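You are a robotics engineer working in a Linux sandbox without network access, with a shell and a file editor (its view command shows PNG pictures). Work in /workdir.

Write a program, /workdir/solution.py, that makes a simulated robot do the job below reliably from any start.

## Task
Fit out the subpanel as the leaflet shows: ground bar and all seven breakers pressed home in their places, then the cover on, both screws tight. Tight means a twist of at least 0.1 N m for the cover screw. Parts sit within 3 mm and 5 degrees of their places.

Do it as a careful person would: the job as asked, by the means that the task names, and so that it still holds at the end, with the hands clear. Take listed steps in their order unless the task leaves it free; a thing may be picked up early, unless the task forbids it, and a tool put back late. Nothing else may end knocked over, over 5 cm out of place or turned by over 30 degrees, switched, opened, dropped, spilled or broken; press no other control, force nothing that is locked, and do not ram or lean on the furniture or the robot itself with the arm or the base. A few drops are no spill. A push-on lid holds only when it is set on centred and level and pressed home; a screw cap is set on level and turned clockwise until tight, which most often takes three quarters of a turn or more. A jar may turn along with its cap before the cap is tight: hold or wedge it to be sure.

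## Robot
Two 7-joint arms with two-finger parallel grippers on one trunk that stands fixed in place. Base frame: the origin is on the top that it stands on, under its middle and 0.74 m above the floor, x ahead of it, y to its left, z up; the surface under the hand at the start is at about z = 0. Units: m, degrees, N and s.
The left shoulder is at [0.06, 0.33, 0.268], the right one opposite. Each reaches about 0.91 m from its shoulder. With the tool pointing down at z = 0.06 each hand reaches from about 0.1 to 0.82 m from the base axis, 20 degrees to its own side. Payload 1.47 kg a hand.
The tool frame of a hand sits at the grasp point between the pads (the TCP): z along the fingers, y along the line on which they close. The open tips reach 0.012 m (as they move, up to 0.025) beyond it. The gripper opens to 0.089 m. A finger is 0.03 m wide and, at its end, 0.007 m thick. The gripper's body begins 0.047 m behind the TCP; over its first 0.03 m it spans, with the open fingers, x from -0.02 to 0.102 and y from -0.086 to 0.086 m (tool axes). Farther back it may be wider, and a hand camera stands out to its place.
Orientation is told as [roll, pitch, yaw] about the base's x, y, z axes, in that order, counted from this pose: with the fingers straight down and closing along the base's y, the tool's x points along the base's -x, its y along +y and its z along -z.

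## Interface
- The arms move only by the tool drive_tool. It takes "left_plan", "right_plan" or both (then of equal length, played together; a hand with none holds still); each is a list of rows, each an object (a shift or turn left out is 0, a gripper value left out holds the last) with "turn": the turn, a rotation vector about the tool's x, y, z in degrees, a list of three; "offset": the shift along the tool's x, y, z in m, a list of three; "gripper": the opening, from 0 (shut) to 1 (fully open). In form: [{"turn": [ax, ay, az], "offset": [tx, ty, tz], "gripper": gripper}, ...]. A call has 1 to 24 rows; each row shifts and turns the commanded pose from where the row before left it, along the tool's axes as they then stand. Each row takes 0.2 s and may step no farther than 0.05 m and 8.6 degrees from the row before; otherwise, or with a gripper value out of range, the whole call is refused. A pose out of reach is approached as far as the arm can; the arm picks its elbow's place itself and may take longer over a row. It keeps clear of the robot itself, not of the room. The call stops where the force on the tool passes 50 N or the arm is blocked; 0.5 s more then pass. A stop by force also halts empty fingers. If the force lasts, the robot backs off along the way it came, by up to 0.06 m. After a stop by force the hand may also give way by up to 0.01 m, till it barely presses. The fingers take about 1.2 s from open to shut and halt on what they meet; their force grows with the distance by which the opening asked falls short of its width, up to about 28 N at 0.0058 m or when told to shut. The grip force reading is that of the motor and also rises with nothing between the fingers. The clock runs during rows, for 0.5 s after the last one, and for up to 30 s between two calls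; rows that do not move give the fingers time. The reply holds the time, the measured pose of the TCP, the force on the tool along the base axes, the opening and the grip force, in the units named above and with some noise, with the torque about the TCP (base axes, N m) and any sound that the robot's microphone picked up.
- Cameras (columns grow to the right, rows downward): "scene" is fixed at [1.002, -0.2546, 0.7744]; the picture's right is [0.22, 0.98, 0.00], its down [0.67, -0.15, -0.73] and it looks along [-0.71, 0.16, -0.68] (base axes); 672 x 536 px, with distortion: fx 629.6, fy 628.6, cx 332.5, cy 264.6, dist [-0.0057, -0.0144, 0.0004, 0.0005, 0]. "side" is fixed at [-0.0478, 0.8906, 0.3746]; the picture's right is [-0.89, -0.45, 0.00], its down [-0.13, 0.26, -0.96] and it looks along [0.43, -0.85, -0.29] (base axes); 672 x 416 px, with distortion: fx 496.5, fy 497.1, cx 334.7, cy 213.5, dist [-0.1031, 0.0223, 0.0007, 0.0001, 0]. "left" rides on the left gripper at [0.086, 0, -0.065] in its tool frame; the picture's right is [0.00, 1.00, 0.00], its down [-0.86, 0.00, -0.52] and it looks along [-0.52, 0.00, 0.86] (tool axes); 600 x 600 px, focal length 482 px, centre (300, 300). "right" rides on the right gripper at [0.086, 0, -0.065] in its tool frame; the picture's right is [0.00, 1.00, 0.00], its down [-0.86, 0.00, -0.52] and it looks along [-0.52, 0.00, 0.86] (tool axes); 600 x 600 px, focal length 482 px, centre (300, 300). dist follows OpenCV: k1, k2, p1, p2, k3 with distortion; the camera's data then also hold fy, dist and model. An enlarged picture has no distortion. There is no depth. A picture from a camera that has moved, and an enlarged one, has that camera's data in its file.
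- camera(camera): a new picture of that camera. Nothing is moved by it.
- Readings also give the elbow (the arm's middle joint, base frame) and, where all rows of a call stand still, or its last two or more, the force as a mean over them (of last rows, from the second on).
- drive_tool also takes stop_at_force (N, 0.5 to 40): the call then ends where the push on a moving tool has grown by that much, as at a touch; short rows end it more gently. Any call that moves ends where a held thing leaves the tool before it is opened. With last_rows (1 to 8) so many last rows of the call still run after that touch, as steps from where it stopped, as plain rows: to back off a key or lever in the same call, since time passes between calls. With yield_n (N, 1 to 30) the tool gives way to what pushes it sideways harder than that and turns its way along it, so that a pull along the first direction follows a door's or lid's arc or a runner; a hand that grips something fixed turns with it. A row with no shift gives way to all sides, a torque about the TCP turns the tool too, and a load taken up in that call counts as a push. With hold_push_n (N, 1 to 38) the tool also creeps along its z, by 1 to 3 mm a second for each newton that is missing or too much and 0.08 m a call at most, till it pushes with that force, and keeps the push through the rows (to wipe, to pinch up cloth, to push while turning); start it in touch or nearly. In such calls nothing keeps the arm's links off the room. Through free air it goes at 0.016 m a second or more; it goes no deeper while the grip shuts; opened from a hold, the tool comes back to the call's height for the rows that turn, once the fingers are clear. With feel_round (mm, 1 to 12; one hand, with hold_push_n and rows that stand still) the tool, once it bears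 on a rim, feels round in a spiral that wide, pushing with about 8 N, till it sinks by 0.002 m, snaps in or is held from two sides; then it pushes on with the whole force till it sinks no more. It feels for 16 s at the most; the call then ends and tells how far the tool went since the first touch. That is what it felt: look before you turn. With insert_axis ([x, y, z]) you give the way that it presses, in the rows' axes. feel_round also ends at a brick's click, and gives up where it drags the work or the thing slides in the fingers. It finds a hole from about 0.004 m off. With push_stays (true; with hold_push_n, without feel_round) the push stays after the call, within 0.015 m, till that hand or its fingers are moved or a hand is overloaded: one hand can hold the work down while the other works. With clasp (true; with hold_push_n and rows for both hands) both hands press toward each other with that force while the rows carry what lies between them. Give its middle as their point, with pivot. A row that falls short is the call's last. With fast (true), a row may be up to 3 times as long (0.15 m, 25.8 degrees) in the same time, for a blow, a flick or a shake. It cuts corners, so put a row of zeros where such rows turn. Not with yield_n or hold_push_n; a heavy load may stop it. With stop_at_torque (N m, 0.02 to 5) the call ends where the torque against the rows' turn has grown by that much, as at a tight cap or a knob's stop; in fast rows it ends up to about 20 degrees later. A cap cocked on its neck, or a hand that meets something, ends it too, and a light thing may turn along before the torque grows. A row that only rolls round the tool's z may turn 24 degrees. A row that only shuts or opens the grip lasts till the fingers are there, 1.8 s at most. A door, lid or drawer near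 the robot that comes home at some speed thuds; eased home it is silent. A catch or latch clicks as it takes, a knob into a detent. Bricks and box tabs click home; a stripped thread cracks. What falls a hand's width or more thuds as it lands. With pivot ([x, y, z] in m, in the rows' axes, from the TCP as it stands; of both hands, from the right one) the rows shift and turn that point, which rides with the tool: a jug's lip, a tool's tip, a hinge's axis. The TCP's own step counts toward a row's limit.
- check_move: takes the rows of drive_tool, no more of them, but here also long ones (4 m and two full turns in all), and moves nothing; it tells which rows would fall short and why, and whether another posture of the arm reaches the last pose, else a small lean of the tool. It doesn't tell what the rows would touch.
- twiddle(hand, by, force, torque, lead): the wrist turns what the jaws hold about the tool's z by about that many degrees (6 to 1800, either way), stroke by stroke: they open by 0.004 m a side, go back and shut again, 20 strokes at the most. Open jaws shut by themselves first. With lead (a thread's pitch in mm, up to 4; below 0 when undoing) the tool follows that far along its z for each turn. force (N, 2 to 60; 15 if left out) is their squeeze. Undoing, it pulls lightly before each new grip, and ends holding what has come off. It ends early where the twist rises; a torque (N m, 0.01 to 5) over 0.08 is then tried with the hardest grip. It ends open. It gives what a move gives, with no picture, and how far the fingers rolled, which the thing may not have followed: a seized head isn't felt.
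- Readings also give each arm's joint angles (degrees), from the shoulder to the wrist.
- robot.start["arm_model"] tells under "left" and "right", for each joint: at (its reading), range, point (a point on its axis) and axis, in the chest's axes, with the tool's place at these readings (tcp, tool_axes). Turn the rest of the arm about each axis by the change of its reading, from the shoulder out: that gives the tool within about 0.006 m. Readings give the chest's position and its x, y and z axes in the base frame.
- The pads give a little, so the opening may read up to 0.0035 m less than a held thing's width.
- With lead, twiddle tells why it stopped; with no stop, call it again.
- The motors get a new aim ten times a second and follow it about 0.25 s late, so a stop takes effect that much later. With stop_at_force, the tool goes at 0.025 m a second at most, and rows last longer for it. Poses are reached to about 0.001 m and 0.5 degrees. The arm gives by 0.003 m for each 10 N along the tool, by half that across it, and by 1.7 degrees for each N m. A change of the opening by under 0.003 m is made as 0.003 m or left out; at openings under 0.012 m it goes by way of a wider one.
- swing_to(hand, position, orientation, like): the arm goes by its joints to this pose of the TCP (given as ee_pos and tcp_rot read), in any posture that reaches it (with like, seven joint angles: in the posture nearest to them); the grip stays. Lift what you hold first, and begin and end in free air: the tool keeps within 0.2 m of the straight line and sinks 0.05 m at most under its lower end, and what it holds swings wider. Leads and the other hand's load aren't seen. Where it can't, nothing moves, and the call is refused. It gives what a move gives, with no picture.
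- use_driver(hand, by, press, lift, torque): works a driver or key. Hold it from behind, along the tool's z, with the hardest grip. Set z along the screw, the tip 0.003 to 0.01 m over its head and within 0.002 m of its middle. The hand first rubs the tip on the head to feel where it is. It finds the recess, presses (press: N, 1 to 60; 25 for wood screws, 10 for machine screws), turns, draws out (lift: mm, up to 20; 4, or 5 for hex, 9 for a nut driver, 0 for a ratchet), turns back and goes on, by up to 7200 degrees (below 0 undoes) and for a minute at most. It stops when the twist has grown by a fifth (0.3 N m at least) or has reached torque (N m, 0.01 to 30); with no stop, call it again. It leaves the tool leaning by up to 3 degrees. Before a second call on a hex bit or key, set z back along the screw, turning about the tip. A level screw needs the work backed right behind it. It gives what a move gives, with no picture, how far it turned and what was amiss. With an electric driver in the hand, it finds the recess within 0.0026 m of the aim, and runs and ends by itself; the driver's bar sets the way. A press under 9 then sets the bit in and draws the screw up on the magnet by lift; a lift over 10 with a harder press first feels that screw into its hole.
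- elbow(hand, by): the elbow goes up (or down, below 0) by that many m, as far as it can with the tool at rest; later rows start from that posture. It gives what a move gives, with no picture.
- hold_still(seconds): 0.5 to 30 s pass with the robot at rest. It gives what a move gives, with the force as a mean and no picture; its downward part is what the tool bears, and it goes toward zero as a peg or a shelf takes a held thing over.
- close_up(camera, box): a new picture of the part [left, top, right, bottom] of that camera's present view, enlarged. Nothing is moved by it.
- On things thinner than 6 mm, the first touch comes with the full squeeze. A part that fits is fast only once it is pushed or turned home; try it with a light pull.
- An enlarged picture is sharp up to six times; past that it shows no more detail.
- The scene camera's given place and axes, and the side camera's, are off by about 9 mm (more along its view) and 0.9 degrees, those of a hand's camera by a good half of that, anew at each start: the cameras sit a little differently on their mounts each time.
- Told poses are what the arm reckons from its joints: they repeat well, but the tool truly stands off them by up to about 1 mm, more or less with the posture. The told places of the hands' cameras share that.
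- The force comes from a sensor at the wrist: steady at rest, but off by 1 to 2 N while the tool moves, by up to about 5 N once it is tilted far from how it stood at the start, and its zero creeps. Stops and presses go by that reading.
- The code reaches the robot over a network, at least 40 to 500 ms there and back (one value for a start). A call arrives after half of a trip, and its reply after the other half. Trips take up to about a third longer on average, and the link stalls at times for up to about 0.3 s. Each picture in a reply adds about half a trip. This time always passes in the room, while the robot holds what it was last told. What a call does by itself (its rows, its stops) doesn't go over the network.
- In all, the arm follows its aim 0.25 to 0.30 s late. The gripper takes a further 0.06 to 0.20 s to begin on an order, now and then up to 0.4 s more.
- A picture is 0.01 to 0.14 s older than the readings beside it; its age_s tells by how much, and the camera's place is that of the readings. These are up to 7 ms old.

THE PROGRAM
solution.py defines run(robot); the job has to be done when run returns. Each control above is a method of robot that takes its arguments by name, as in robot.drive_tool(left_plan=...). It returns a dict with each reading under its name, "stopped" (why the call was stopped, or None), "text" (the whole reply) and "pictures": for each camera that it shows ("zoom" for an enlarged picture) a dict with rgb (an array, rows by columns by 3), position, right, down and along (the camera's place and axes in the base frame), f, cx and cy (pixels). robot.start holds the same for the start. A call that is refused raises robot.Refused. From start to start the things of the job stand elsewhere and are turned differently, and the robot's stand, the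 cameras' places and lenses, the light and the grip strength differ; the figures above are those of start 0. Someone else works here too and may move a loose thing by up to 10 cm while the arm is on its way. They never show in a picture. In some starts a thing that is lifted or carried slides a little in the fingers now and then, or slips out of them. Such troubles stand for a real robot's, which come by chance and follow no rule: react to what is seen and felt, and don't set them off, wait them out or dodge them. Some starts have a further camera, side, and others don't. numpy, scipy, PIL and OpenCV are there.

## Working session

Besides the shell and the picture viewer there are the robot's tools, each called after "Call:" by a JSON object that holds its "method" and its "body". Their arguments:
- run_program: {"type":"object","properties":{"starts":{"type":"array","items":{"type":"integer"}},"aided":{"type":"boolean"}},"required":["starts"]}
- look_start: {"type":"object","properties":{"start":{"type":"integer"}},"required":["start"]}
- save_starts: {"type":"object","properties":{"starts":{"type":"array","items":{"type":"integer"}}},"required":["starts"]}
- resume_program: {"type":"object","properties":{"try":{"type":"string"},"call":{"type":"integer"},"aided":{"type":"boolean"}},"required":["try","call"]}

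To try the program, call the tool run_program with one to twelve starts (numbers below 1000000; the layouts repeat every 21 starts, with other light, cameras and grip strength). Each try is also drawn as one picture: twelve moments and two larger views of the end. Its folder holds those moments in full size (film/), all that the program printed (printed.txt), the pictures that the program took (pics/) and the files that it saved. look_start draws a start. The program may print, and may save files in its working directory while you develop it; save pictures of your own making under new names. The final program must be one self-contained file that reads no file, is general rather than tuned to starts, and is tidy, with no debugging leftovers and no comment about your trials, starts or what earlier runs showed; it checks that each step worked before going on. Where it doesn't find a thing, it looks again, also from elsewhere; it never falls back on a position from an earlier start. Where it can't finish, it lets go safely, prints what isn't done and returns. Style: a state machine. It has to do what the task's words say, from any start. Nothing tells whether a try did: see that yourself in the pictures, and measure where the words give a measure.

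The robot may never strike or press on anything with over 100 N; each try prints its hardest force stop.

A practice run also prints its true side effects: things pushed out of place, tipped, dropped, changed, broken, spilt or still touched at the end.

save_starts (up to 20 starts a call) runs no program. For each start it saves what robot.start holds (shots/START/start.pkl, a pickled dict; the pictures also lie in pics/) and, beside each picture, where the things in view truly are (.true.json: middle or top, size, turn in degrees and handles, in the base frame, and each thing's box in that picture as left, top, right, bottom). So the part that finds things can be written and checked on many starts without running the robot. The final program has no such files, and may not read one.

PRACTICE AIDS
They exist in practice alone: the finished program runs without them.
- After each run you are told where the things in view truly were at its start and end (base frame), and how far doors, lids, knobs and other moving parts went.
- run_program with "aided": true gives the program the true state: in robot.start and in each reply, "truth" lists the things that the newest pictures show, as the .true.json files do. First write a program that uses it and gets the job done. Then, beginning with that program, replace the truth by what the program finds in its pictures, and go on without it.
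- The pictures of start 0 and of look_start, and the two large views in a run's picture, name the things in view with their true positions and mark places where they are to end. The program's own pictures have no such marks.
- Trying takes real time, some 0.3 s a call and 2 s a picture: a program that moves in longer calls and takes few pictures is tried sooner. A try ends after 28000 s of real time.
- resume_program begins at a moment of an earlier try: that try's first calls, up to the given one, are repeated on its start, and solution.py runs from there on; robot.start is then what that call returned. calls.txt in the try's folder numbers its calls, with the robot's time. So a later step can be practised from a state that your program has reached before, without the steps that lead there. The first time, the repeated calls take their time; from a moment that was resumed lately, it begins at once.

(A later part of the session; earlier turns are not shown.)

```bash
cd /workdir/dev/src; cat 60_job.py
```

```text
# ------------------------------------------------------------------------------------------------
# The job, as a state machine
# ------------------------------------------------------------------------------------------------

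class Step(NamedTuple):
    kind: str
    place: str
    seat: np.ndarray        # in the panel's frame
    clear: float = 0.018    # the height above the seat at which the part touches nothing yet
    yaws: tuple = (0,)      # the turns in which it fits
    entry: np.ndarray = np.eye(4)       # how it is offered to the seat, if not straight


def slot(number):
    return shift(0, 0.098 - (number - 1) * SLOT_PITCH, 0.012)


PIN_HEIGHT, BAR_LEAN = 0.008, 16
STEPS = [Step("bar", "on its holder", shift(-0.062, 0, 0.030), 0.01, (0, 180), shift(z=PIN_HEIGHT) @ turn("y", BAR_LEAN)),
         Step("red", "in slots 1 and 2", slot(1.5)),
         *(Step(colour, f"in slot {number}", slot(number))
           for number, colour in enumerate(("yellow", "yellow", "blue", "green", "yellow", "blue"), 3)),
         Step("cover", "on the box", shift(z=RIM_HEIGHT), 0.03),
         *(Step("screw", f"in the {corner} corner", shift(x, y, 0.04), 0.028, tuple(range(0, 360, 45)))
           for corner, (x, y) in zip(("near", "far"), BOSSES))]

LEAST_SHARE = {"cover": 0.5, "screw": 0.62, "bar": 0.65}       # of a thing's edges that a close view has to show
STANDS_OUT = 0.006      # by how much a screw stands above its seat before it is turned
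SCREW_LENGTH = 0.02
ASIDE = [(0, 0), (0, 0), (0.8, 0), (-0.8, 0), (0, 0.8), (0, -0.8), (1.6, 0), (-1.6, 0),
         (1, 1), (-1, -1), (1, -1), (-1, 1), (2.4, 0), (-2.4, 0)]      # mm along the tool's x and y
HOLES = np.c_[BOSSES, (0, 0)]
WHOLE_BENCH = np.array([(0.1, -0.75), (0.62, 0.75)])
STANDING = spread(1.5, 1.5, 1, 0.15, 0.15, 0.3)


class Job:
    """Each state is a method that does one step, checks it and gives the next state.

    find_panel -> survey -> calibrate -> choose
    choose -> (search) -> inspect -> pick -> regrip ... -> carry -> seat_... -> check -> choose
    choose -> tighten -> ... -> finish

    A Setback in any state leads to recover, and too many of them in a row to give_up.
    """

    def __init__(self, robot):
        self.link = Link(robot)
        self.hands = [Worker(self.link, "left"), Worker(self.link, "right")]
        self.world = World([hand.arm.shoulder for hand in self.hands])
        for hand, partner in zip(self.hands, self.hands[::-1]):
            hand.world, hand.partner = self.world, partner
        self.fitters = []           # the hands that reach the panel
        self.steps = list(STEPS)
        self.untightened = []
        self.resume = self.find_panel
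        self.setbacks = self.handovers = self.touch_ups = 0
        self.due = 0                # the count of snaps at which the present part is home
        self.overview = self.target = self.clutter = self.handling = self.seating = self.last_seen = None
        self.let_go_at = self.correction = None
        self.missed, self.mistaken = [], []

    def run(self):
        state = self.find_panel
        while state:
            try:
                state = state()
            except Setback as setback:
                print(f"Setback: {setback}.")
                self.setbacks += 1
                state = self.recover if self.setbacks <= 14 else self.give_up

    @property
    def step(self):
        return self.steps[0]

    @property
    def holder(self):
        return next((hand for hand in self.hands if hand.load), None)

    def view(self, target, away, hands, **options):
        """Bring one of these hands' cameras to a view of the target, from farther off if need be."""
        hand = go_and_see(hands, target, away, **options) or go_and_see(hands, target, away + 0.1, **options)
        if not hand:
            raise Setback("there is no place to look from")
        return hand

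    # ---- Getting to know the bench

    def find_panel(self):
        world, shots, shape = self.world, [], SHAPES["panel"]
        blockers = Solids(world.blockers())
        for y in (0.2, -0.15, 0.0, 0.45, -0.45):
            hand = go_and_see([self.hands[y < 0]], (0.33 + 0.01 * (self.setbacks % 5), y, 0), 0.45)
            shots += [hand.look()] if hand else []
            for _, *middle, _ in match_outline(OUTLINES["panel"], shots, WHOLE_BENCH, blockers, 2) if hand else ():
                away = {hand: np.linalg.norm(middle - hand.arm.shoulder[:2]) for hand in self.hands}
                self.fitters = [hand for hand in self.hands if away[hand] < max(0.66, min(away.values()) + MM)]
                shot = self.view((*middle, 0), 0.42, self.fitters).look()
                for _, x, y, yaw in match_outline(OUTLINES["panel"], [shot], middle + np.array([[-0.06], [0.06]]), blockers, 1):
                    T, share = max((panel_as_seen(shape.resting("+z", x, y, yaw + way), shot, world.blockers())
                                    for way in (0, 180)), key=lambda found: found[1])
                    if share > 0.75:
                        world.panel, self.resume = Thing("panel", shape.settled(T)), self.survey
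                        return self.survey
        raise Setback("the panel is not in sight")

    def survey(self):
        world = self.world
        self.overview = self.overview or Survey(world, self.fitters, world.panel.middle + (0.15, 0, 0))
        behind = world.panel.middle[:2] + np.array([(0.09, -0.15), (0.32, 0.15)])
        while self.overview.extend():
            world.leaflet = None
            found = search("leaflet", self.overview.shots, behind, world.blockers())
            world.leaflet = found[0] if found else None
        if world.leaflet is None:
            self.overview = None
            raise Setback("the leaflet is not in sight")
        self.resume = self.calibrate
        return self.calibrate

    def calibrate(self):
        world, panels = self.world, []
        for hand in self.fitters:
            hand.mount = CAMERA_MOUNT.copy()
            shots = views_of_panel(hand)
            T, share = calibrate(hand, world.panel.T, shots, world.blockers(without=world.panel))
            if len(shots) < 3 or share < 0.8:
                raise Setback(f"the {hand.name} camera could not be set by the panel")
            panels.append(T)
        world.panel.T = between(panels[0], panels[-1], 0.5)
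        for kind in ("cover", *BREAKERS, "bar", "block", "screw"):
            self.take_stock(kind, self.overview.shots, world.work_area())
        self.resume = self.choose
        return self.choose

    def take_stock(self, kind, shots, area):
        """Add the things of this kind that the pictures show, as far as some are missing."""
        missing = max(sum(step.kind == kind for step in self.steps), kind == "block") - len(self.world.all_of(kind))
        if missing > 0:
            masked = [(T, SHAPES["screw"].boxes) for T in self.mistaken if kind == "screw"]
            self.world.loose += search(kind, shots, area, self.world.blockers() + masked, missing)

    def refresh(self, shot, close_up):
        """Bring what is known of the target and of its neighbours up to date."""
        world, gone, near = self.world, [], self.target.middle
        for thing in [thing for thing in world.loose if thing.kind in HOLDS]:
            others, seen = world.blockers(without=thing), close_up if thing is self.target else shot
            corners = apply(thing.T, corners_of(thing.shape.bounds))
            in_view = shot.sees(corners, Solids(others)).mean() > 0.7
            if thing is self.target or (in_view and np.linalg.norm(thing.middle - near) < 0.14):
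                T, share = best_fit(thing.shape, thing.shape.lookalikes(thing.T), [seen], others)
                if share > LEAST_SHARE.get(thing.kind, 0.6):
                    thing.T = T
                    thing.settle([seen], others)
                elif thing is self.target or thing.kind != "screw":
                    gone.append(thing)
        for thing in gone:
            world.loose.remove(thing)
        for thing in gone:
            self.take_stock(thing.kind, [shot], thing.middle[:2] + [[-0.14], [0.14]])
            self.last_seen = thing.middle

    # ---- Getting hold of a part

    def choose(self):
        if not self.steps:
            return self.tighten if self.untightened else self.finish
        things = self.world.all_of(self.step.kind)
        if not things:
            return self.search
        self.handling = Handling(self.step, self.hands, self.fitters)
        costs = [min((plan.cost for plan in self.pick_plans(thing, [])), default=np.inf) for thing in things]
        self.target, self.handovers = things[int(np.argmin(costs))], 0
        return self.inspect

    def pick_plans(self, thing, clutter):
        """The ways to pick the thing up; those like one that has failed come last."""
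        plans = [plan for hand in self.fitters for plan in ways_to_pick(hand, thing, clutter, self.handling)]
        return [plan._replace(cost=plan.cost + 1.5 * sum(distance(T, thing.T @ plan.grasp.G) < 0.012
                                                         and angle_between(T, thing.T @ plan.grasp.G) < 12
                                                         for T in self.missed)) for plan in plans]

    def search(self):
        kind = self.step.kind
        survey = Survey(self.world, self.fitters, self.last_seen)
        while survey.extend():
            self.take_stock(kind, survey.shots[-1:], self.world.work_area())
            if self.world.all_of(kind):
                return self.choose
        self.mistaken = []
        raise Setback(f"no {NAMES.get(kind, kind)} is in sight")

    def inspect(self):
        thing = self.target
        away = {"cover": 0.36, "screw": 0.2}.get(thing.kind, 0.23)
        hand = self.view(thing.middle, away, self.fitters)
        shot = hand.look()
        self.refresh(shot, hand.look_at(thing) if thing.kind == "screw" else shot)
        if thing not in self.world.loose:
            if thing.kind == "screw":
                self.mistaken.append(thing.T)
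            raise Setback(f"the {thing.name} is not where it was seen")
        self.clutter = clutter_near(thing.middle, shot, self.world.blockers())
        return self.pick

    def pick(self):
        thing, world = self.target, self.world
        _, hand, grasp, posture, _ = cheapest(self.pick_plans(thing, self.clutter), f"pick up the {thing.name}")
        self.missed.append(thing.T @ grasp.G)
        hand.grip(grasp.opening)
        hand.travel(posture)
        T, share = fit(thing.shape, thing.T, [hand.look_at(thing)], others=world.blockers(without=thing))
        if share < 0.45 or distance(T, thing.T) > 5 * MM or angle_between(T, thing.T) > 8:
            raise Setback(f"the {thing.name} does not lie as it did")
        thing.T = T
        hand.close_in(raised(T @ grasp.G, HOVER), T @ grasp.G)
        hand.close_on(thing, grasp)
        world.loose.remove(thing)
        self.last_seen = thing.middle
        hand.way_out = raised(hand.tool, HOVER + 0.02)
        hand.back_out()
        return self.regrip

    def regrip(self):
        """Pass the part from hand to hand until it is held as it has to be fitted."""
        giver, taker = self.holder, self.holder.partner
        thing = giver.load
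        if giver in self.fitters:
            giver.measure_grasp()
            if self.handling.holds.is_final(giver.grasp) and ways_to_seat(giver, self.step, [giver.grasp]):
                return self.carry
        grasps, _ = self.handling.onward(giver, giver.grasp)
        if not grasps or self.handovers > 6:
            return self.set_down
        self.handovers += 1
        posture, plan = plan_meeting(giver, taker, grasps)
        grasp, planned = plan.grasp, giver.grasp.G
        taker.grip(grasp.opening)
        giver.travel(posture)
        taker.travel(plan.posture, meeting=True)
        for viewer in (giver, taker):
            if viewer in self.fitters:
                giver.measure_grasp(viewer)
        if angle_between(planned, giver.grasp.G) > 15 or not beside(giver.grasp, [grasp], 1 * MM):
            return self.regrip
        taker.close_in(giver.held @ grasp.G @ shift(z=-HOVER), giver.held @ grasp.G)
        taker.close_on(thing, grasp)
        taker.way_out, giver.way_out = None, giver.tool @ shift(z=-HOVER)
        giver.let_go()
        return self.regrip

    def set_down(self):
        """Lay the load down in the open, where it can be picked up in a better way."""
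        hand = self.holder
        thing = hand.load
        for target, posture in places_to_set_down(hand)[:6]:
            hand.travel(posture)
            place = apply(target @ inverse(hand.grasp.G), thing.shape.middle)
            litter = clutter_near(place, hand.look(), self.world.blockers() + [(hand.held, thing.shape.boxes)])
            if Solids([(np.eye(4), litter)]).gap_to_points(place) > thing.shape.radius + 0.025:
                hand.way_out = raised(target, HOVER + 0.02)
                hand.feel(raised(target, 4 * MM))
                hand.feel(raised(target, -1 * MM), 2.0, 1 * MM)
                self.world.loose.append(hand.let_go())
                thing.T, self.last_seen = thing.shape.settled(thing.T), place
                return self.choose
        raise Setback(f"there is no room to set the {thing.name} down")

    # ---- Fitting a part

    def panel_in(self, shots, thing):
        """The panel's pose as these pictures show it. Errors of arm and camera are then the same for the thing."""
        panel = self.world.panel
        return fit(panel.shape, panel.T, shots, STANDING, radii=NEAR, others=[thing.solid])[0]

    def aim(self):
        """Look at the load and at its seat. Gives the tool's pose that seats it."""
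        hand = self.seating.hand
        thing, shot = hand.load, hand.measure_grasp()
        if not self.handling.holds.is_final(hand.grasp):
            raise Setback(f"the {thing.name} has shifted in the {hand.name} hand")
        panel = self.world.panel.T if thing.kind == "cover" else self.panel_in([shot], thing)     # the cover hides it
        return panel @ self.seating.seat @ hand.grasp.G

    def carry(self):
        """Bring the part right above its seat."""
        hand, step = self.holder, self.step
        self.seating = cheapest(ways_to_seat(hand, step, [hand.grasp]), f"reach the place of the {hand.load.name}")
        self.due = self.link.snaps + 1
        hand.travel(self.seating.posture)
        target = self.aim()
        hand.close_in(raised(target, APPROACH), raised(target, step.clear))
        return {"bar": self.seat_bar, "cover": self.seat_cover, "screw": self.seat_screw}.get(step.kind, self.seat_breaker)

    def thread(self, target, start, end, force, slack):
        """Feel the part into its seat, from `start` to `end` (mm from the seat, in the panel's axes).

        After a touch it is offered a little aside, most of all along the camera's view, where its place is least sure.
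        """
        hand = self.seating.hand
        for aside in ASIDE:
            over, down = (shift(*(self.world.panel.T[:3, :3] @ way + target[:3, :2] @ aside * (1, 1, 0)) * MM) @ target
                          for way in (start, end))
            hand.adjust(over)
            if hand.feel(down, force, 1.5 * MM) < slack * MM:
                return
            if not hand.still_holds():
                break
        raise Setback(f"the {hand.load.name} does not go in")

    def release(self):
        """Let the part go at its seat. From here on, a setback leads to the check."""
        hand = self.seating.hand
        self.resume = self.check_cover if self.step.kind == "cover" else self.check
        self.let_go_at = hand.tool
        hand.let_go()
        return self.resume

    def seat_breaker(self):
        self.thread(self.aim(), (0, 0, 17), (0, 0, 0), 5.0, 4.5)
        self.seating.hand.press(self.due)
        return self.release()

    def seat_bar(self):
        """Thread it onto its pins, leaning away from the wall, and let it slide down."""
        hand, up = self.seating.hand, turn("y", BAR_LEAN / 2)[:3, 2]
        target = self.aim()
        self.thread(target, 3 * up, -4.5 * up, 5.0, 3)
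        if angle_between(self.aim(), target) > 2:
            raise Setback("the ground bar has caught on a pin")
        hand.grasp = hand.grasp._replace(play=4 * MM)
        return self.release()

    def seat_screw(self):
        """Stand it in its hole. How far it is from the camera is first felt on the cover beside the hole."""
        hand, target = self.seating.hand, self.aim()
        inward = self.world.panel.T[:3, 0] * -np.sign(self.step.seat[0, 3])
        touching = shift(*0.01 * inward) @ raised(target, SCREW_LENGTH)
        hand.adjust(raised(touching, 6 * MM), 1 * MM)
        hand.feel(raised(touching, -7 * MM), 3.0, 1 * MM)
        early = hand.tool[2, 3] - touching[2, 3]
        ray = hand.held[:3, 3] - (hand.tool @ hand.mount)[:3, 3]
        hand.adjust(raised(hand.tool, 2 * MM), 2 * MM)
        if abs(early) > 5.5 * MM:
            raise Setback("the screw is not held as it seems")
        self.thread(shift(*ray * early / ray[2]) @ target, (0, 0, 22), (0, 0, 9), 3.0, 5)
        return self.release()

    def seat_cover(self):
        target = self.aim()
        self.thread(target, (0, 0, 20), (0, 0, -1), 7.0, 4.5)
        self.seating.hand.steady(shift(z=self.seating.hand.tool[2, 3] - target[2, 3]) @ target, HOLES, 0.5 * MM)
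        return self.release()

    def check_cover(self):
        """See whether its holes lie over the bores. If they are a little off, it is shifted on the rim."""
        thing, world = self.target, self.world
        seat = world.panel.T @ self.step.seat
        holes = apply(seat, HOLES)
        hand = self.view(seat[:3, 3], 0.34, [self.seating.hand], wanted=holes)
        thing.T, share = fit(thing.shape, seat, [hand.look()], radii=(16, *WIDE), others=[world.panel.solid])
        if share < 0.5 or hole_error(thing.T, seat) > 4 * MM:
            return self.fetch_again(share)
        shots = [hand.look(hole, 0.05) for hole in holes]
        thing.T = fit(thing.shape, thing.T, shots, radii=NEAR)[0]
        seat = self.panel_in(shots, thing) @ self.step.seat
        if hole_error(thing.T, seat) > (0.8 + 0.1 * self.touch_ups) * MM:
            self.correction = seat @ inverse(thing.T)
            return self.shift_cover
        return self.tick_off(self.step.seat @ inverse(seat) @ thing.T)

    def shift_cover(self):
        """Take the cover by its knob just as it was let go, and move it over."""
        _, hand, grasp, posture, _ = self.seating
        self.touch_ups += 1
        hand.grip(grasp.opening)
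        hand.travel(posture)
        hand.close_in(raised(self.let_go_at, APPROACH), self.let_go_at)
        off = (inverse(self.let_go_at) @ hand.tool)[:3, 3] * (1, 0, 1)      # across the knob, the fingers centre it
        end = self.correction @ self.let_go_at @ shift(*off)
        hand.close_on(self.target, grasp)
        hand.adjust(end, 2 * MM)
        hand.steady(end, HOLES, 0.45 * MM)
        return self.release()

    def press_home(self):
        """Press a part that lies on its seat with the shut fingers, clear of wall and toggle."""
        hand, step = self.seating.hand, self.step
        top = self.world.panel.T @ step.seat @ (shift(0.006, 0, 0.0175) if step.kind == "bar" else shift(0.014, 0, 0.060))
        targets = np.array([raised(top, tip_reach(0)) @ turn("z", way) @ DOWN for way in (0, 180)])
        postures, costs = hand.postures(raised(targets, APPROACH), hand.room(floor=0), targets)
        target = targets[costs.argmin()]
        self.touch_ups += 1
        hand.grip(0)
        hand.travel(postures[costs.argmin()])
        hand.close_in(raised(target, APPROACH), raised(target, 0.012))
        if hand.feel(raised(target, -1 * MM), 4.0, 1.5 * MM) > 6 * MM:
            raise Setback(f"the {self.target.name} is not down on its seat")
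        hand.press(self.due)
        hand.back_out()
        return self.check

    def check(self):
        """Look whether the part sits where it should. If not, it is pressed home or picked up again."""
        hand, thing, step, world = self.seating.hand, self.target, self.step, self.world
        thing.T = raised(world.panel.T @ step.seat, STANDS_OUT * (step.kind == "screw"))
        hand.grip(0.05)
        if step.kind == "bar":
            self.view(thing.middle, 0.22, [hand])
        shot = hand.look_at(thing)
        panel = self.panel_in([shot], thing)
        seat = panel @ inverse(world.panel.T) @ thing.T
        thing.T, share = fit(thing.shape, seat, [shot], spread(3, 3, 2, 2, 2, 3), others=[(panel, world.panel.shape.boxes)])
        off = np.linalg.norm(thing.middle - apply(seat, thing.shape.middle))
        if share < 0.4 or off > 3 * MM or tilt_of(inverse(seat) @ thing.T) > (8 if step.kind == "screw" else 4):
            return self.fetch_again(share)
        if step.kind != "screw" and self.link.snaps < self.due and self.touch_ups < 2:
            return self.press_home
        return self.tick_off(step.seat)

    def fetch_again(self, share):
        """The part has missed its seat. If it was made out in the picture, it is picked up from there."""
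        thing = self.target
        self.world.loose += [thing] * (share > 0.5)
        self.resume, self.last_seen = self.choose, thing.middle
        raise Setback(f"the {thing.name} does not sit {self.step.place}")

    def tick_off(self, T):
        """The part is fitted, at this pose in the panel."""
        step, panel = self.steps.pop(0), self.world.panel
        if step.kind == "screw":
            self.untightened.append(step)
        else:
            panel.shape = panel.shape.joined(self.target.shape, T)
        print(f"The {self.target.name} is {step.place}.")
        self.resume, self.setbacks, self.touch_ups, self.missed, self.last_seen = self.choose, 0, 0, [], None
        return self.choose

    def tighten(self):
        step, world = self.untightened[0], self.world
        head = world.panel.T @ step.seat @ shift(z=21.2 * MM + tip_reach(10.5 * MM))
        targets = np.array([head @ turn("z", yaw) @ DOWN for yaw in range(0, 360, 30)])
        plans = []
        for hand in self.fitters:
            postures, costs = hand.postures(raised(targets, HOVER), hand.room(floor=0), targets)
            plans += [Plan(cost + q[6] ** 2, hand, None, q, target) for cost, target, q in zip(costs, targets, postures)]
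        _, hand, _, posture, target = cheapest(plans, "reach the screw")
        hand.grip(0.024)
        hand.travel(posture)
        screw = Thing("screw", raised(world.panel.T @ step.seat, STANDS_OUT))
        target = self.panel_in([hand.look_at(screw)], screw) @ inverse(world.panel.T) @ target
        hand.close_in(raised(target, HOVER), target)
        for _ in range(3):
            reply = hand.link.call("twiddle", hand=hand.name, by=1800, force=15, torque=0.15, lead=0.02)
            if reply["stopped"]:
                break
        hand.grip(0.024)
        hand.back_out()
        hand.look_at(screw)
        if not reply["stopped"] or "torque asked" not in reply["stopped"]:
            raise Setback(f"the screw {step.place} has not come tight")
        print(f"The screw {step.place} is tight.")
        self.untightened.pop(0)
        self.setbacks = 0
        return self.choose

    # ---- Ending, and what to do after a setback

    def finish(self):
        for hand in self.hands:
            hand.park()
        print("The subpanel is fitted out.")

    def recover(self):
        """Get the hands out of close quarters, and find out what they still hold."""
        for hand in self.hands:
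            if hand.load and not hand.still_holds():
                self.last_seen = hand.held[:3, 3]
                hand.load = hand.grasp = None
        if all(hand.load for hand in self.hands):
            next(hand for hand in self.hands if hand.way_out is not None).let_go()
        for hand in self.hands:
            hand.back_out()
        return self.regrip if self.holder else self.resume

    def give_up(self):
        for step in self.steps:
            print(f"Not done: the {NAMES.get(step.kind, step.kind)} {step.place}.")
        for step in self.untightened:
            print(f"Not done: tightening the screw {step.place}.")


def hole_error(T, seat):
    return np.abs(apply(inverse(seat) @ T, HOLES) - HOLES)[:, :2].max()


def run(robot):
    Job(robot).run()
```

```bash
cd /workdir/dev/src; cat 10_geometry.py 20_shapes.py
```

```text
import contextlib
import functools
import itertools
from typing import NamedTuple

import cv2
import numpy as np
from scipy.sparse.csgraph import dijkstra
from scipy.spatial.transform import Rotation

MM = 1e-3


# ------------------------------------------------------------------------------------------------
# Poses and boxes. A pose is a 4 x 4 matrix; most helpers also take stacks of them.
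# ------------------------------------------------------------------------------------------------

def pose(rotation=None, position=(0, 0, 0)):
    T = np.eye(4)
    if rotation is not None:
        T[:3, :3] = rotation
    T[:3, 3] = position
    return T


def shift(x=0.0, y=0.0, z=0.0):
    return pose(None, (x, y, z))


def turn(axis, degrees):
    return pose(Rotation.from_euler(axis, degrees, degrees=True).as_matrix())


def nudge(step):
    """The pose of a small step: three shifts, then a rotation vector in radians."""
    return pose(Rotation.from_rotvec(step[3:]).as_matrix(), step[:3])


def inverse(T):
    return np.linalg.inv(T)


def apply(T, points):
    return np.asarray(points) @ T[:3, :3].T + T[:3, 3]


def raised(T, height):
    return shift(z=height) @ T


def heading(vector):
    return float(np.degrees(np.arctan2(vector[1], vector[0])))


def angle_between(A, B):
    cosine = (np.trace(A[:3, :3].T @ B[:3, :3]) - 1) / 2
    return float(np.degrees(np.arccos(np.clip(cosine, -1, 1))))


def distance(A, B):
    return float(np.linalg.norm(A[:3, 3] - B[:3, 3]))


def tilt_of(T):
    """Degrees between a pose's z axis and the vertical."""
    return float(np.degrees(np.arccos(np.clip(T[2, 2], -1, 1))))


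def between(A, B, share):
    spin = Rotation.from_matrix(A[:3, :3].T @ B[:3, :3]).as_rotvec()
    return pose(A[:3, :3] @ Rotation.from_rotvec(spin * share).as_matrix(),
                A[:3, 3] + share * (B[:3, 3] - A[:3, 3]))


DOWN = np.diag([-1.0, 1.0, -1.0, 1.0])     # the tool pointing down at zero roll, pitch and yaw
CORNERS = np.array(list(itertools.product((0, 1), repeat=3)))


def box_mm(x0, x1, y0, y1, z0, z1):
    return np.array([[x0, y0, z0], [x1, y1, z1]], float) * MM


def corners_of(boxes):
    """The eight corners of each box, given as [low, high]."""
    boxes = np.asarray(boxes)
    return boxes[..., :1, :] + CORNERS * (boxes[..., 1:, :] - boxes[..., :1, :])


class Solids:
    """A set of boxes, each standing at its own pose."""

    def __init__(self, items=()):
        items = [(T, box) for T, boxes in items for box in boxes]
        self.axes = np.array([T[:3, :3] for T, _ in items]).reshape(-1, 3, 3)
        self.centre = np.array([apply(T, box.mean(0)) for T, box in items]).reshape(-1, 3)
        self.half = np.array([(box[1] - box[0]) / 2 for _, box in items]).reshape(-1, 3)

    def gap_to_points(self, points):
        """Distance from each point to the nearest box."""
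        if not len(self.half):
            return np.full(points.shape[:-1], np.inf)
        flat = points.reshape(-1, 3)
        local = flat @ self.axes - np.einsum("mi,mij->mj", self.centre, self.axes)[:, None]
        outside = np.maximum(np.abs(local) - self.half[:, None], 0)
        return np.sqrt((outside ** 2).sum(-1).min(0)).reshape(points.shape[:-1])

    def gap_to_boxes(self, poses, boxes, enough=0.04):
        """Least gap, by separating axes, between these solids and `boxes` at each of `poses`."""
        gaps = np.full((len(poses), len(boxes)), enough)
        if not len(self.half):
            return gaps
        half = (boxes[:, 1] - boxes[:, 0]) / 2
        centre = np.einsum("nij,kj->nki", poses[:, :3, :3], boxes.mean(1)) + poses[:, None, :3, 3]
        local = centre.reshape(-1, 3) @ self.axes - np.einsum("mi,mij->mj", self.centre, self.axes)[:, None]
        rough = np.linalg.norm(np.maximum(np.abs(local) - self.half[:, None], 0), axis=-1)
        m, n, k = np.nonzero(rough.reshape(-1, *gaps.shape) < np.linalg.norm(half, axis=1) + enough)
        if not len(m):
            return gaps
        t = local.reshape(len(self.half), *gaps.shape, 3)[m, n, k]
        R = self.axes[m].transpose(0, 2, 1) @ poses[n, :3, :3]
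        size, a, b = np.abs(R), self.half[m], half[k]
        best = np.maximum((np.abs(t) - a - np.einsum("pij,pj->pi", size, b)).max(1),
                          (np.abs(np.einsum("pi,pij->pj", t, R)) - b - np.einsum("pi,pij->pj", a, size)).max(1))
        for i, j in itertools.product(range(3), repeat=2):
            i1, i2, j1, j2 = (i + 1) % 3, (i + 2) % 3, (j + 1) % 3, (j + 2) % 3
            apart = (np.abs(t[:, i2] * R[:, i1, j] - t[:, i1] * R[:, i2, j])
                     - a[:, i1] * size[:, i2, j] - a[:, i2] * size[:, i1, j]
                     - b[:, j1] * size[:, i, j2] - b[:, j2] * size[:, i, j1])
            length = np.hypot(R[:, i1, j], R[:, i2, j])
            best = np.maximum(best, np.where(length > 0.05, apart / np.maximum(length, 0.05), -1.0))
        np.minimum.at(gaps, (n, k), best)
        return gaps

    def first_hit(self, eye, rays):
        """How many lengths of each ray lie between the eye and the first box (infinite if there is none)."""
        nearest = np.full(rays.shape[:-1], np.inf)
        for axes, centre, half in zip(self.axes, self.centre, self.half):
            start, ray = (eye - centre) @ axes, rays @ axes + 1e-12
            a, b = (-half - start) / ray, (half - start) / ray
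            enter, leave = np.minimum(a, b).max(-1), np.maximum(a, b).min(-1)
            nearest = np.where((enter < leave) & (leave > 0), np.minimum(enter, nearest), nearest)
        return nearest

    def hide(self, points, eye, slack=0.0003):
        """Which of the points a box hides from the eye."""
        if not len(self.half):
            return np.zeros(len(points), bool)
        offset = np.einsum("mi,mij->mj", self.centre, self.axes)[:, None]
        start = points @ self.axes - offset
        ray = (eye - points) @ self.axes
        ray[np.abs(ray) < 1e-9] = 1e-9
        half = np.maximum(self.half[:, None] - slack, 1e-5)
        a, b = (-half - start) / ray, (half - start) / ray
        enter, leave = np.minimum(a, b).max(-1), np.maximum(a, b).min(-1)
        return ((enter < leave) & (leave > 0) & (enter < 1)).any(0)


# ------------------------------------------------------------------------------------------------
# The shapes of the parts and of the hand. Each part's frame is that of the panel once it is fitted:
# x towards the slot numbers, y towards slot 1, z up from the part's underside.
# ------------------------------------------------------------------------------------------------

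def line_marks(a, b, spacing, bright=(0, 0, 0)):
    """Rows of [point, direction, way to the brighter side] along a straight edge."""
    a, b = np.asarray(a, float), np.asarray(b, float)
    length = np.linalg.norm(b - a)
    count = max(2, int(length / spacing))
    points = a + ((np.arange(count) + 1) / (count + 1))[:, None] * (b - a)
    return np.hstack([points, np.tile(np.r_[(b - a) / length, bright], (count, 1))])


def rectangle_marks(x0, x1, y0, y1, z, spacing, inside=0):
    """A level rectangle (mm) whose inside is brighter (1), darker (-1) or either (0)."""
    corner = np.array([(x0, y0, z), (x1, y0, z), (x1, y1, z), (x0, y1, z)]) * MM
    inward = np.array([(0, 1, 0), (-1, 0, 0), (0, -1, 0), (1, 0, 0)])
    return np.vstack([line_marks(corner[i], corner[(i + 1) % 4], spacing * MM, inside * inward[i])
                      for i in range(4)])


def circle_marks(x, y, z, radius, count, inside=0):
    angle = np.arange(count) * 2 * np.pi / count
    outward = np.c_[np.cos(angle), np.sin(angle), 0 * angle]
    return np.hstack([(np.array([x, y, z]) + radius * outward) * MM,
                      np.cross((0, 0, 1), outward), -inside * outward])


def box_marks(box, spacing):
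    corner = corners_of(box)
    return np.vstack([line_marks(corner[i], corner[j], spacing * MM)
                      for i, j in itertools.combinations(range(8), 2) if i ^ j in (1, 2, 4)])


UPWARD = {"+z": np.eye(4), "-z": turn("x", 180), "+y": turn("x", 90), "-y": turn("x", -90),
          "+x": turn("y", -90), "-x": turn("y", 90)}


class Shape:
    """The boxes that a thing fills, and the edges by which it is located."""

    twin = None         # a turn that leaves the outline as it is, but not the way round
    ups = ("+z",)       # the axes that may be upward when it rests
    steepest = 180      # the greatest tilt at which it may come to lie

    def __init__(self, boxes, marks=(np.zeros((0, 9)),)):
        self.boxes = np.array(boxes)
        self.marks = np.vstack(marks)
        self.bounds = np.array([self.boxes[:, 0].min(0), self.boxes[:, 1].max(0)])
        self.middle = self.bounds.mean(0)
        self.radius = np.linalg.norm(self.bounds[1] - self.middle)

    def marks_from(self, eye):
        """The marks to use when the shape is seen from `eye`, given in its own frame."""
        return self.marks

    def evidence(self, shot, T, others):
        """How much the picture's colours speak for this pose rather than for one with the same outline."""
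        return 0.0

    def lookalikes(self, T):
        """The poses that may be taken for this one from afar."""
        return [T]

    def plain(self, T):
        """The usual one of the poses that are the same as this one."""
        return T

    def joined(self, other, T):
        """This shape with another one fitted to it at pose T."""
        corners = apply(T, corners_of(other.boxes))
        marks = other.marks_from(np.array((0.0, 0.1, 1.0)))
        marks = np.hstack([apply(T, marks[:, :3]), marks[:, 3:6] @ T[:3, :3].T, marks[:, 6:] @ T[:3, :3].T])
        return Shape(np.vstack([self.boxes, np.stack([corners.min(1), corners.max(1)], 1)]), [self.marks, marks])

    def resting(self, up, x=0.0, y=0.0, yaw=0.0):
        """The pose with the named axis ("+z", "-y", ...) upward and the middle above (x, y)."""
        tipped = UPWARD[up] @ shift(*-self.middle)
        return shift(x, y, -apply(tipped, corners_of(self.bounds))[:, 2].min()) @ turn("z", yaw) @ tipped

    def settled(self, T):
        """The resting pose nearest to this one."""
        def nearest(up):
            spin = T[:3, :3] @ self.resting(up)[:3, :3].T
            return self.resting(up, *apply(T, self.middle)[:2], heading((spin[0, 0] + spin[1, 1], spin[1, 0] - spin[0, 1])))
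        return min(map(nearest, self.ups), key=lambda rest: angle_between(rest, T))


class ScrewShape(Shape):
    """A shank and a head, both round, so its marks are its outline as seen."""

    SIDES = ((2.75, 1.2, 20), (5.5, 20, 23))                        # radius, from z, to z (mm)
    RIMS = ((2.0, 0, -1), (2.7, 20, 1), (5.5, 20, -1), (5.5, 23, 1))    # radius, z, the way that it faces

    def __init__(self):
        super().__init__([box_mm(-2.0, 2.0, -2.0, 2.0, 0.5, 20), box_mm(-4.2, 4.2, -4.2, 4.2, 20.3, 23.3)])

    def marks_from(self, eye):
        side = np.cross((0, 0, 1), eye)
        side /= np.linalg.norm(side)
        marks = [line_marks((radius * way + (0, 0, low)) * MM, (radius * way + (0, 0, high)) * MM, 0.8 * MM)
                 for radius, low, high in self.SIDES for way in (side, -side)]
        for radius, z, facing in self.RIMS:
            ring = circle_marks(0, 0, z, radius, 32)
            marks.append(ring[(ring[:, :2] @ eye[:2] < 0) == (facing * (eye[2] - z * MM) > 0)])
        if eye[2] > np.linalg.norm(eye[:2]) / 2:
            marks.append(circle_marks(0, 0, 24, 4.7, 32))
        return np.vstack(marks)

    def resting(self, up, x=0.0, y=0.0, yaw=0.0):
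        """Lying on the edge of its head and on its tip, with the head towards `yaw`."""
        return shift(x, y, 4.25 * MM) @ turn("z", yaw) @ turn("y", 81.3) @ shift(*-self.middle)

    def plain(self, T):
        return shift(*T[:3, 3]) @ turn("z", heading(T[:3, 2])) @ turn("y", tilt_of(T))

    def settled(self, T):
        """It may also stand on its tip or on its head."""
        (x, y, _), yaw = apply(T, self.middle), heading(T[:3, 2])
        standing = [shift(x, y, z) @ turn("z", yaw) @ turn("y", tilt) for z, tilt in ((0, 0), (0.024, 180))]
        return min([self.resting("+z", x, y, yaw), *standing], key=lambda rest: abs(tilt_of(rest) - tilt_of(T)))


class BarShape(Shape):
    """Its faces mirror the bench when seen at a slant, so only the one that faces the eye is used."""

    twin = shift(z=0.016) @ turn("y", 180)
    ups = ("+z", "-z", "+x", "-x")

    def __init__(self):
        box = box_mm(-6, 6, -55, 55, 0, 16)
        edges = [box_marks(box, spacing) for spacing in (4, 1.3)]
        super().__init__([box], [edges[0][edges[0][:, 4] != 0], edges[1][edges[1][:, 4] == 0]]
                         + [circle_marks(0, y, 16.2, 3.3, 8) for y in np.linspace(-45, 45, 8)]
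                         + [rectangle_marks(-3.1, 3.1, y - 3.1, y + 3.1, 0, 2) for y in (-40, 40)])

    def marks_from(self, eye):
        offset = eye - self.middle
        axis = np.argmax(np.abs(offset) * (1.0, 0.3, 1.0))
        level = self.bounds[int(offset[axis] > 0), axis]
        heads = 0.5 * MM if np.linalg.norm(offset) < 0.15 else 0.01 * MM      # they only show well from near by
        return self.marks[np.abs(self.marks[:, axis] - level) < heads]

    def evidence(self, shot, T, others):
        """The brass heads on its top are warmer than the gaps between them."""
        probes = apply(T, np.linspace((0, -45, 17), (0, 45, 17), 15) * MM)
        warmth = np.where(shot.sees(probes, Solids([(T, self.boxes), *others])), -shot.at(shot.cool, probes), np.nan)
        return np.nansum(np.clip(warmth[2:-1:2] - (warmth[1:-2:2] + warmth[3::2]) / 2, -0.1, 0.3) - 0.08)

    def lookalikes(self, T):
        rolled = [T @ shift(*self.middle) @ turn("y", roll) @ shift(*-self.middle) for roll in (0, 90, 180, 270)]
        lowest = [apply(other, corners_of(self.bounds))[:, 2].min() for other in rolled]
        return [raised(other, lowest[0] - z) for other, z in zip(rolled, lowest)]


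class BreakerShape(Shape):
    """A dark body, a coloured cap, a toggle to one side and a white dot on the shoulder below it."""

    twin = turn("z", 180)
    ups = ("+z", "+y", "-y", "+x", "-x")

    def __init__(self, poles):
        half, toggle = np.array([12.3, 6.0]) + 14.0 * (poles - 1)
        boxes = [box_mm(-37, 37, -half, half, 0, 45), box_mm(-20, 20, -half, half, 45, 59.8),
                 box_mm(-11.8, -4.2, -toggle, toggle, 59.8, 69.7)]
        self.dots = np.array([(-29, 28 * pole - 14 * (poles - 1), 45) for pole in range(poles)]) * MM
        super().__init__(boxes, [box_marks(box, spacing) for box, spacing in zip(boxes, (4, 3, 3))]
                         + [circle_marks(*dot / MM, 1.7, 6, 1) for dot in self.dots])

    def evidence(self, shot, T, others):
        """The toggle hides the colour of what is behind it, and the dot is bright."""
        blockers = Solids([(T, self.boxes[:2]), *others])
        toggle = corners_of(self.boxes[2] + [[2 * MM], [-2 * MM]])
        total = 0.0
        for probes, measure in ((toggle, lambda c: -np.ptp(c, axis=1) / 2), (self.dots, lambda c: c.mean(1) / 6)):
            here, mirrored = apply(T, probes), apply(T @ self.twin, probes)
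            seen = shot.sees(here, blockers) & shot.sees(mirrored, blockers)
            total += np.mean(seen * (measure(shot.at(shot.soft, here)) - measure(shot.at(shot.soft, mirrored))))
        return total / 2


SLOT_PITCH = 0.028
RIM_HEIGHT = 0.058
BOSSES = ((-0.0685, 0.1245), (0.0685, -0.1245))


def panel_shape():
    walls = [box_mm(-82, -79, -135, 135, 0, 58), box_mm(79, 82, -135, 135, 0, 58),
             box_mm(-82, 82, -135, -132, 0, 58), box_mm(-82, 82, 132, 135, 0, 58)]
    inner = [box_mm(-70, -54, -60, 60, 0, 30), box_mm(-40, -38, -113, 113, 0, 26),
             box_mm(38, 40, -113, 113, 0, 26), box_mm(-79, 79, -132, 132, 0, 3),
             box_mm(-11, 11, -158, 158, 0, 6), box_mm(-40, 40, -113, 113, 0, 11)]
    inner += [box_mm(11, 25, y - 1, y + 1, 0, 25) for y in range(-98, 99, 28)]
    marks = [rectangle_marks(-82, 82, -135, 135, 58, 8), rectangle_marks(-79, 79, -132, 132, 58, 8, -1)]
    for x, y in np.array(BOSSES) / MM:
        inner.append(box_mm(x - 6, x + 6, y - 6, y + 6, 0, 58))
        marks += [circle_marks(x, y, 58, 7.9, 12, 1), circle_marks(x, y, 58, 2.1, 16, -1)]
    marks += [circle_marks(-62, y, 38, 2.1, 8, 1) for y in (-40, 40)]
    marks += [rectangle_marks(47.3, 60.0, y - 6.15, y + 6.15, 3.5, 5, 1) for y in np.arange(-98, 99, 28)]
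    return Shape(walls + inner, marks)


class CoverShape(Shape):
    """A plate with a window and two holes, a label on one side and a knob on the other."""

    steepest = 50

    def __init__(self):
        half = np.array([box_mm(21.7, 86, -120.4, 139, 0, 2), box_mm(21.7, 64.4, -139, -119, 0, 2),
                         box_mm(72.6, 86, -139, -119, 0, 2), box_mm(63, 74, -139, -128.6, 0, 2),
                         box_mm(-23, 23, -139, -112.5, 0, 2)])
        knob = box_mm(38.4, 51.4, -27.3, 27.3, 2, 21)
        marks = [rectangle_marks(-86, 86, -139, 139, 2, 8), rectangle_marks(-21.7, 21.7, -112.5, 112.5, 2, 8),
                 rectangle_marks(-57, -28.8, -112.3, 112.3, 2, 8, 1), box_marks(knob, 5)]
        marks += [rectangle_marks(x - 4.1, x + 4.1, y - 4.1, y + 4.1, 2, 1.6) for x, y in np.array(BOSSES) / MM]
        super().__init__([*half, *np.sort(half * (-1, -1, 1), axis=1), knob], marks)

    def lookalikes(self, T):
        return [T, T @ turn("z", 180)]


class LeafletShape(Shape):
    """A leaning board on a foot. Its frame lies in its lower edge, z up the face and x into it."""

    def __init__(self):
        super().__init__([box_mm(0, 4, -210, 210, 0, 304), box_mm(0, 60, -210, 210, 0, 290)])

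    def resting(self, up, x=0.0, y=0.0, yaw=0.0):
        return shift(x, y) @ turn("z", yaw) @ turn("y", 29.8)


SHAPES = {
    "panel": panel_shape(),
    "leaflet": LeafletShape(),
    "block": Shape([box_mm(-45, 45, -16, 16, 0, 14)]),
    "cover": CoverShape(),
    "screw": ScrewShape(),
    "bar": BarShape(),
    "red": BreakerShape(2),
    "yellow": BreakerShape(1),
    "blue": BreakerShape(1),
    "green": BreakerShape(1),
}

OPEN = 0.0889
CAMERA_MOUNT = pose(np.array([[0, 1, 0], [-0.8567, 0, -0.5158], [-0.5158, 0, 0.8567]]).T, (0.086, 0, -0.065))
CAMERA_LEAN = 31.05      # degrees between the camera's axis and the tool's


def tip_reach(opening):
    """How far the finger tips reach beyond the TCP: the fingers swing on 55 mm links."""
    return float(np.sqrt(0.055 ** 2 - (opening / 2 - 0.009) ** 2) - 0.0299)


def finger_boxes(opening):
    """Pairs of boxes, from the tips back to the knuckles."""
    w, tip = opening / 2 / MM, tip_reach(opening) / MM
    right = [box_mm(-15, 15, w, w + 7, tip - 7.5, tip), box_mm(-15, 15, w, w + 14, tip - 42, tip - 7.5),
             box_mm(-16, 16, w, w + 23, tip - 50, tip - 42), box_mm(-16, 16, w - 5, w + 33, tip - 58, tip - 50),
             box_mm(-17, 17, 10, w + 45, -95, tip - 58)]
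    return np.array([side for box in right for side in (box, box[::-1] * (0, -1, 0) + box * (1, 0, 1))])


HAND_BODY = np.array([box_mm(-26, 26, -48, 48, -77, -47), box_mm(-38, 38, -52, 52, -155, -77),
                      box_mm(-56, -20, -20, 20, -118, -70), box_mm(68, 104, -17, 17, -92, -52),
                      box_mm(30, 75, -6, 6, -128, -80), box_mm(-46, 46, -56, 56, -215, -155)])


def hand_boxes(opening):
    return np.vstack([finger_boxes(opening), HAND_BODY])
```

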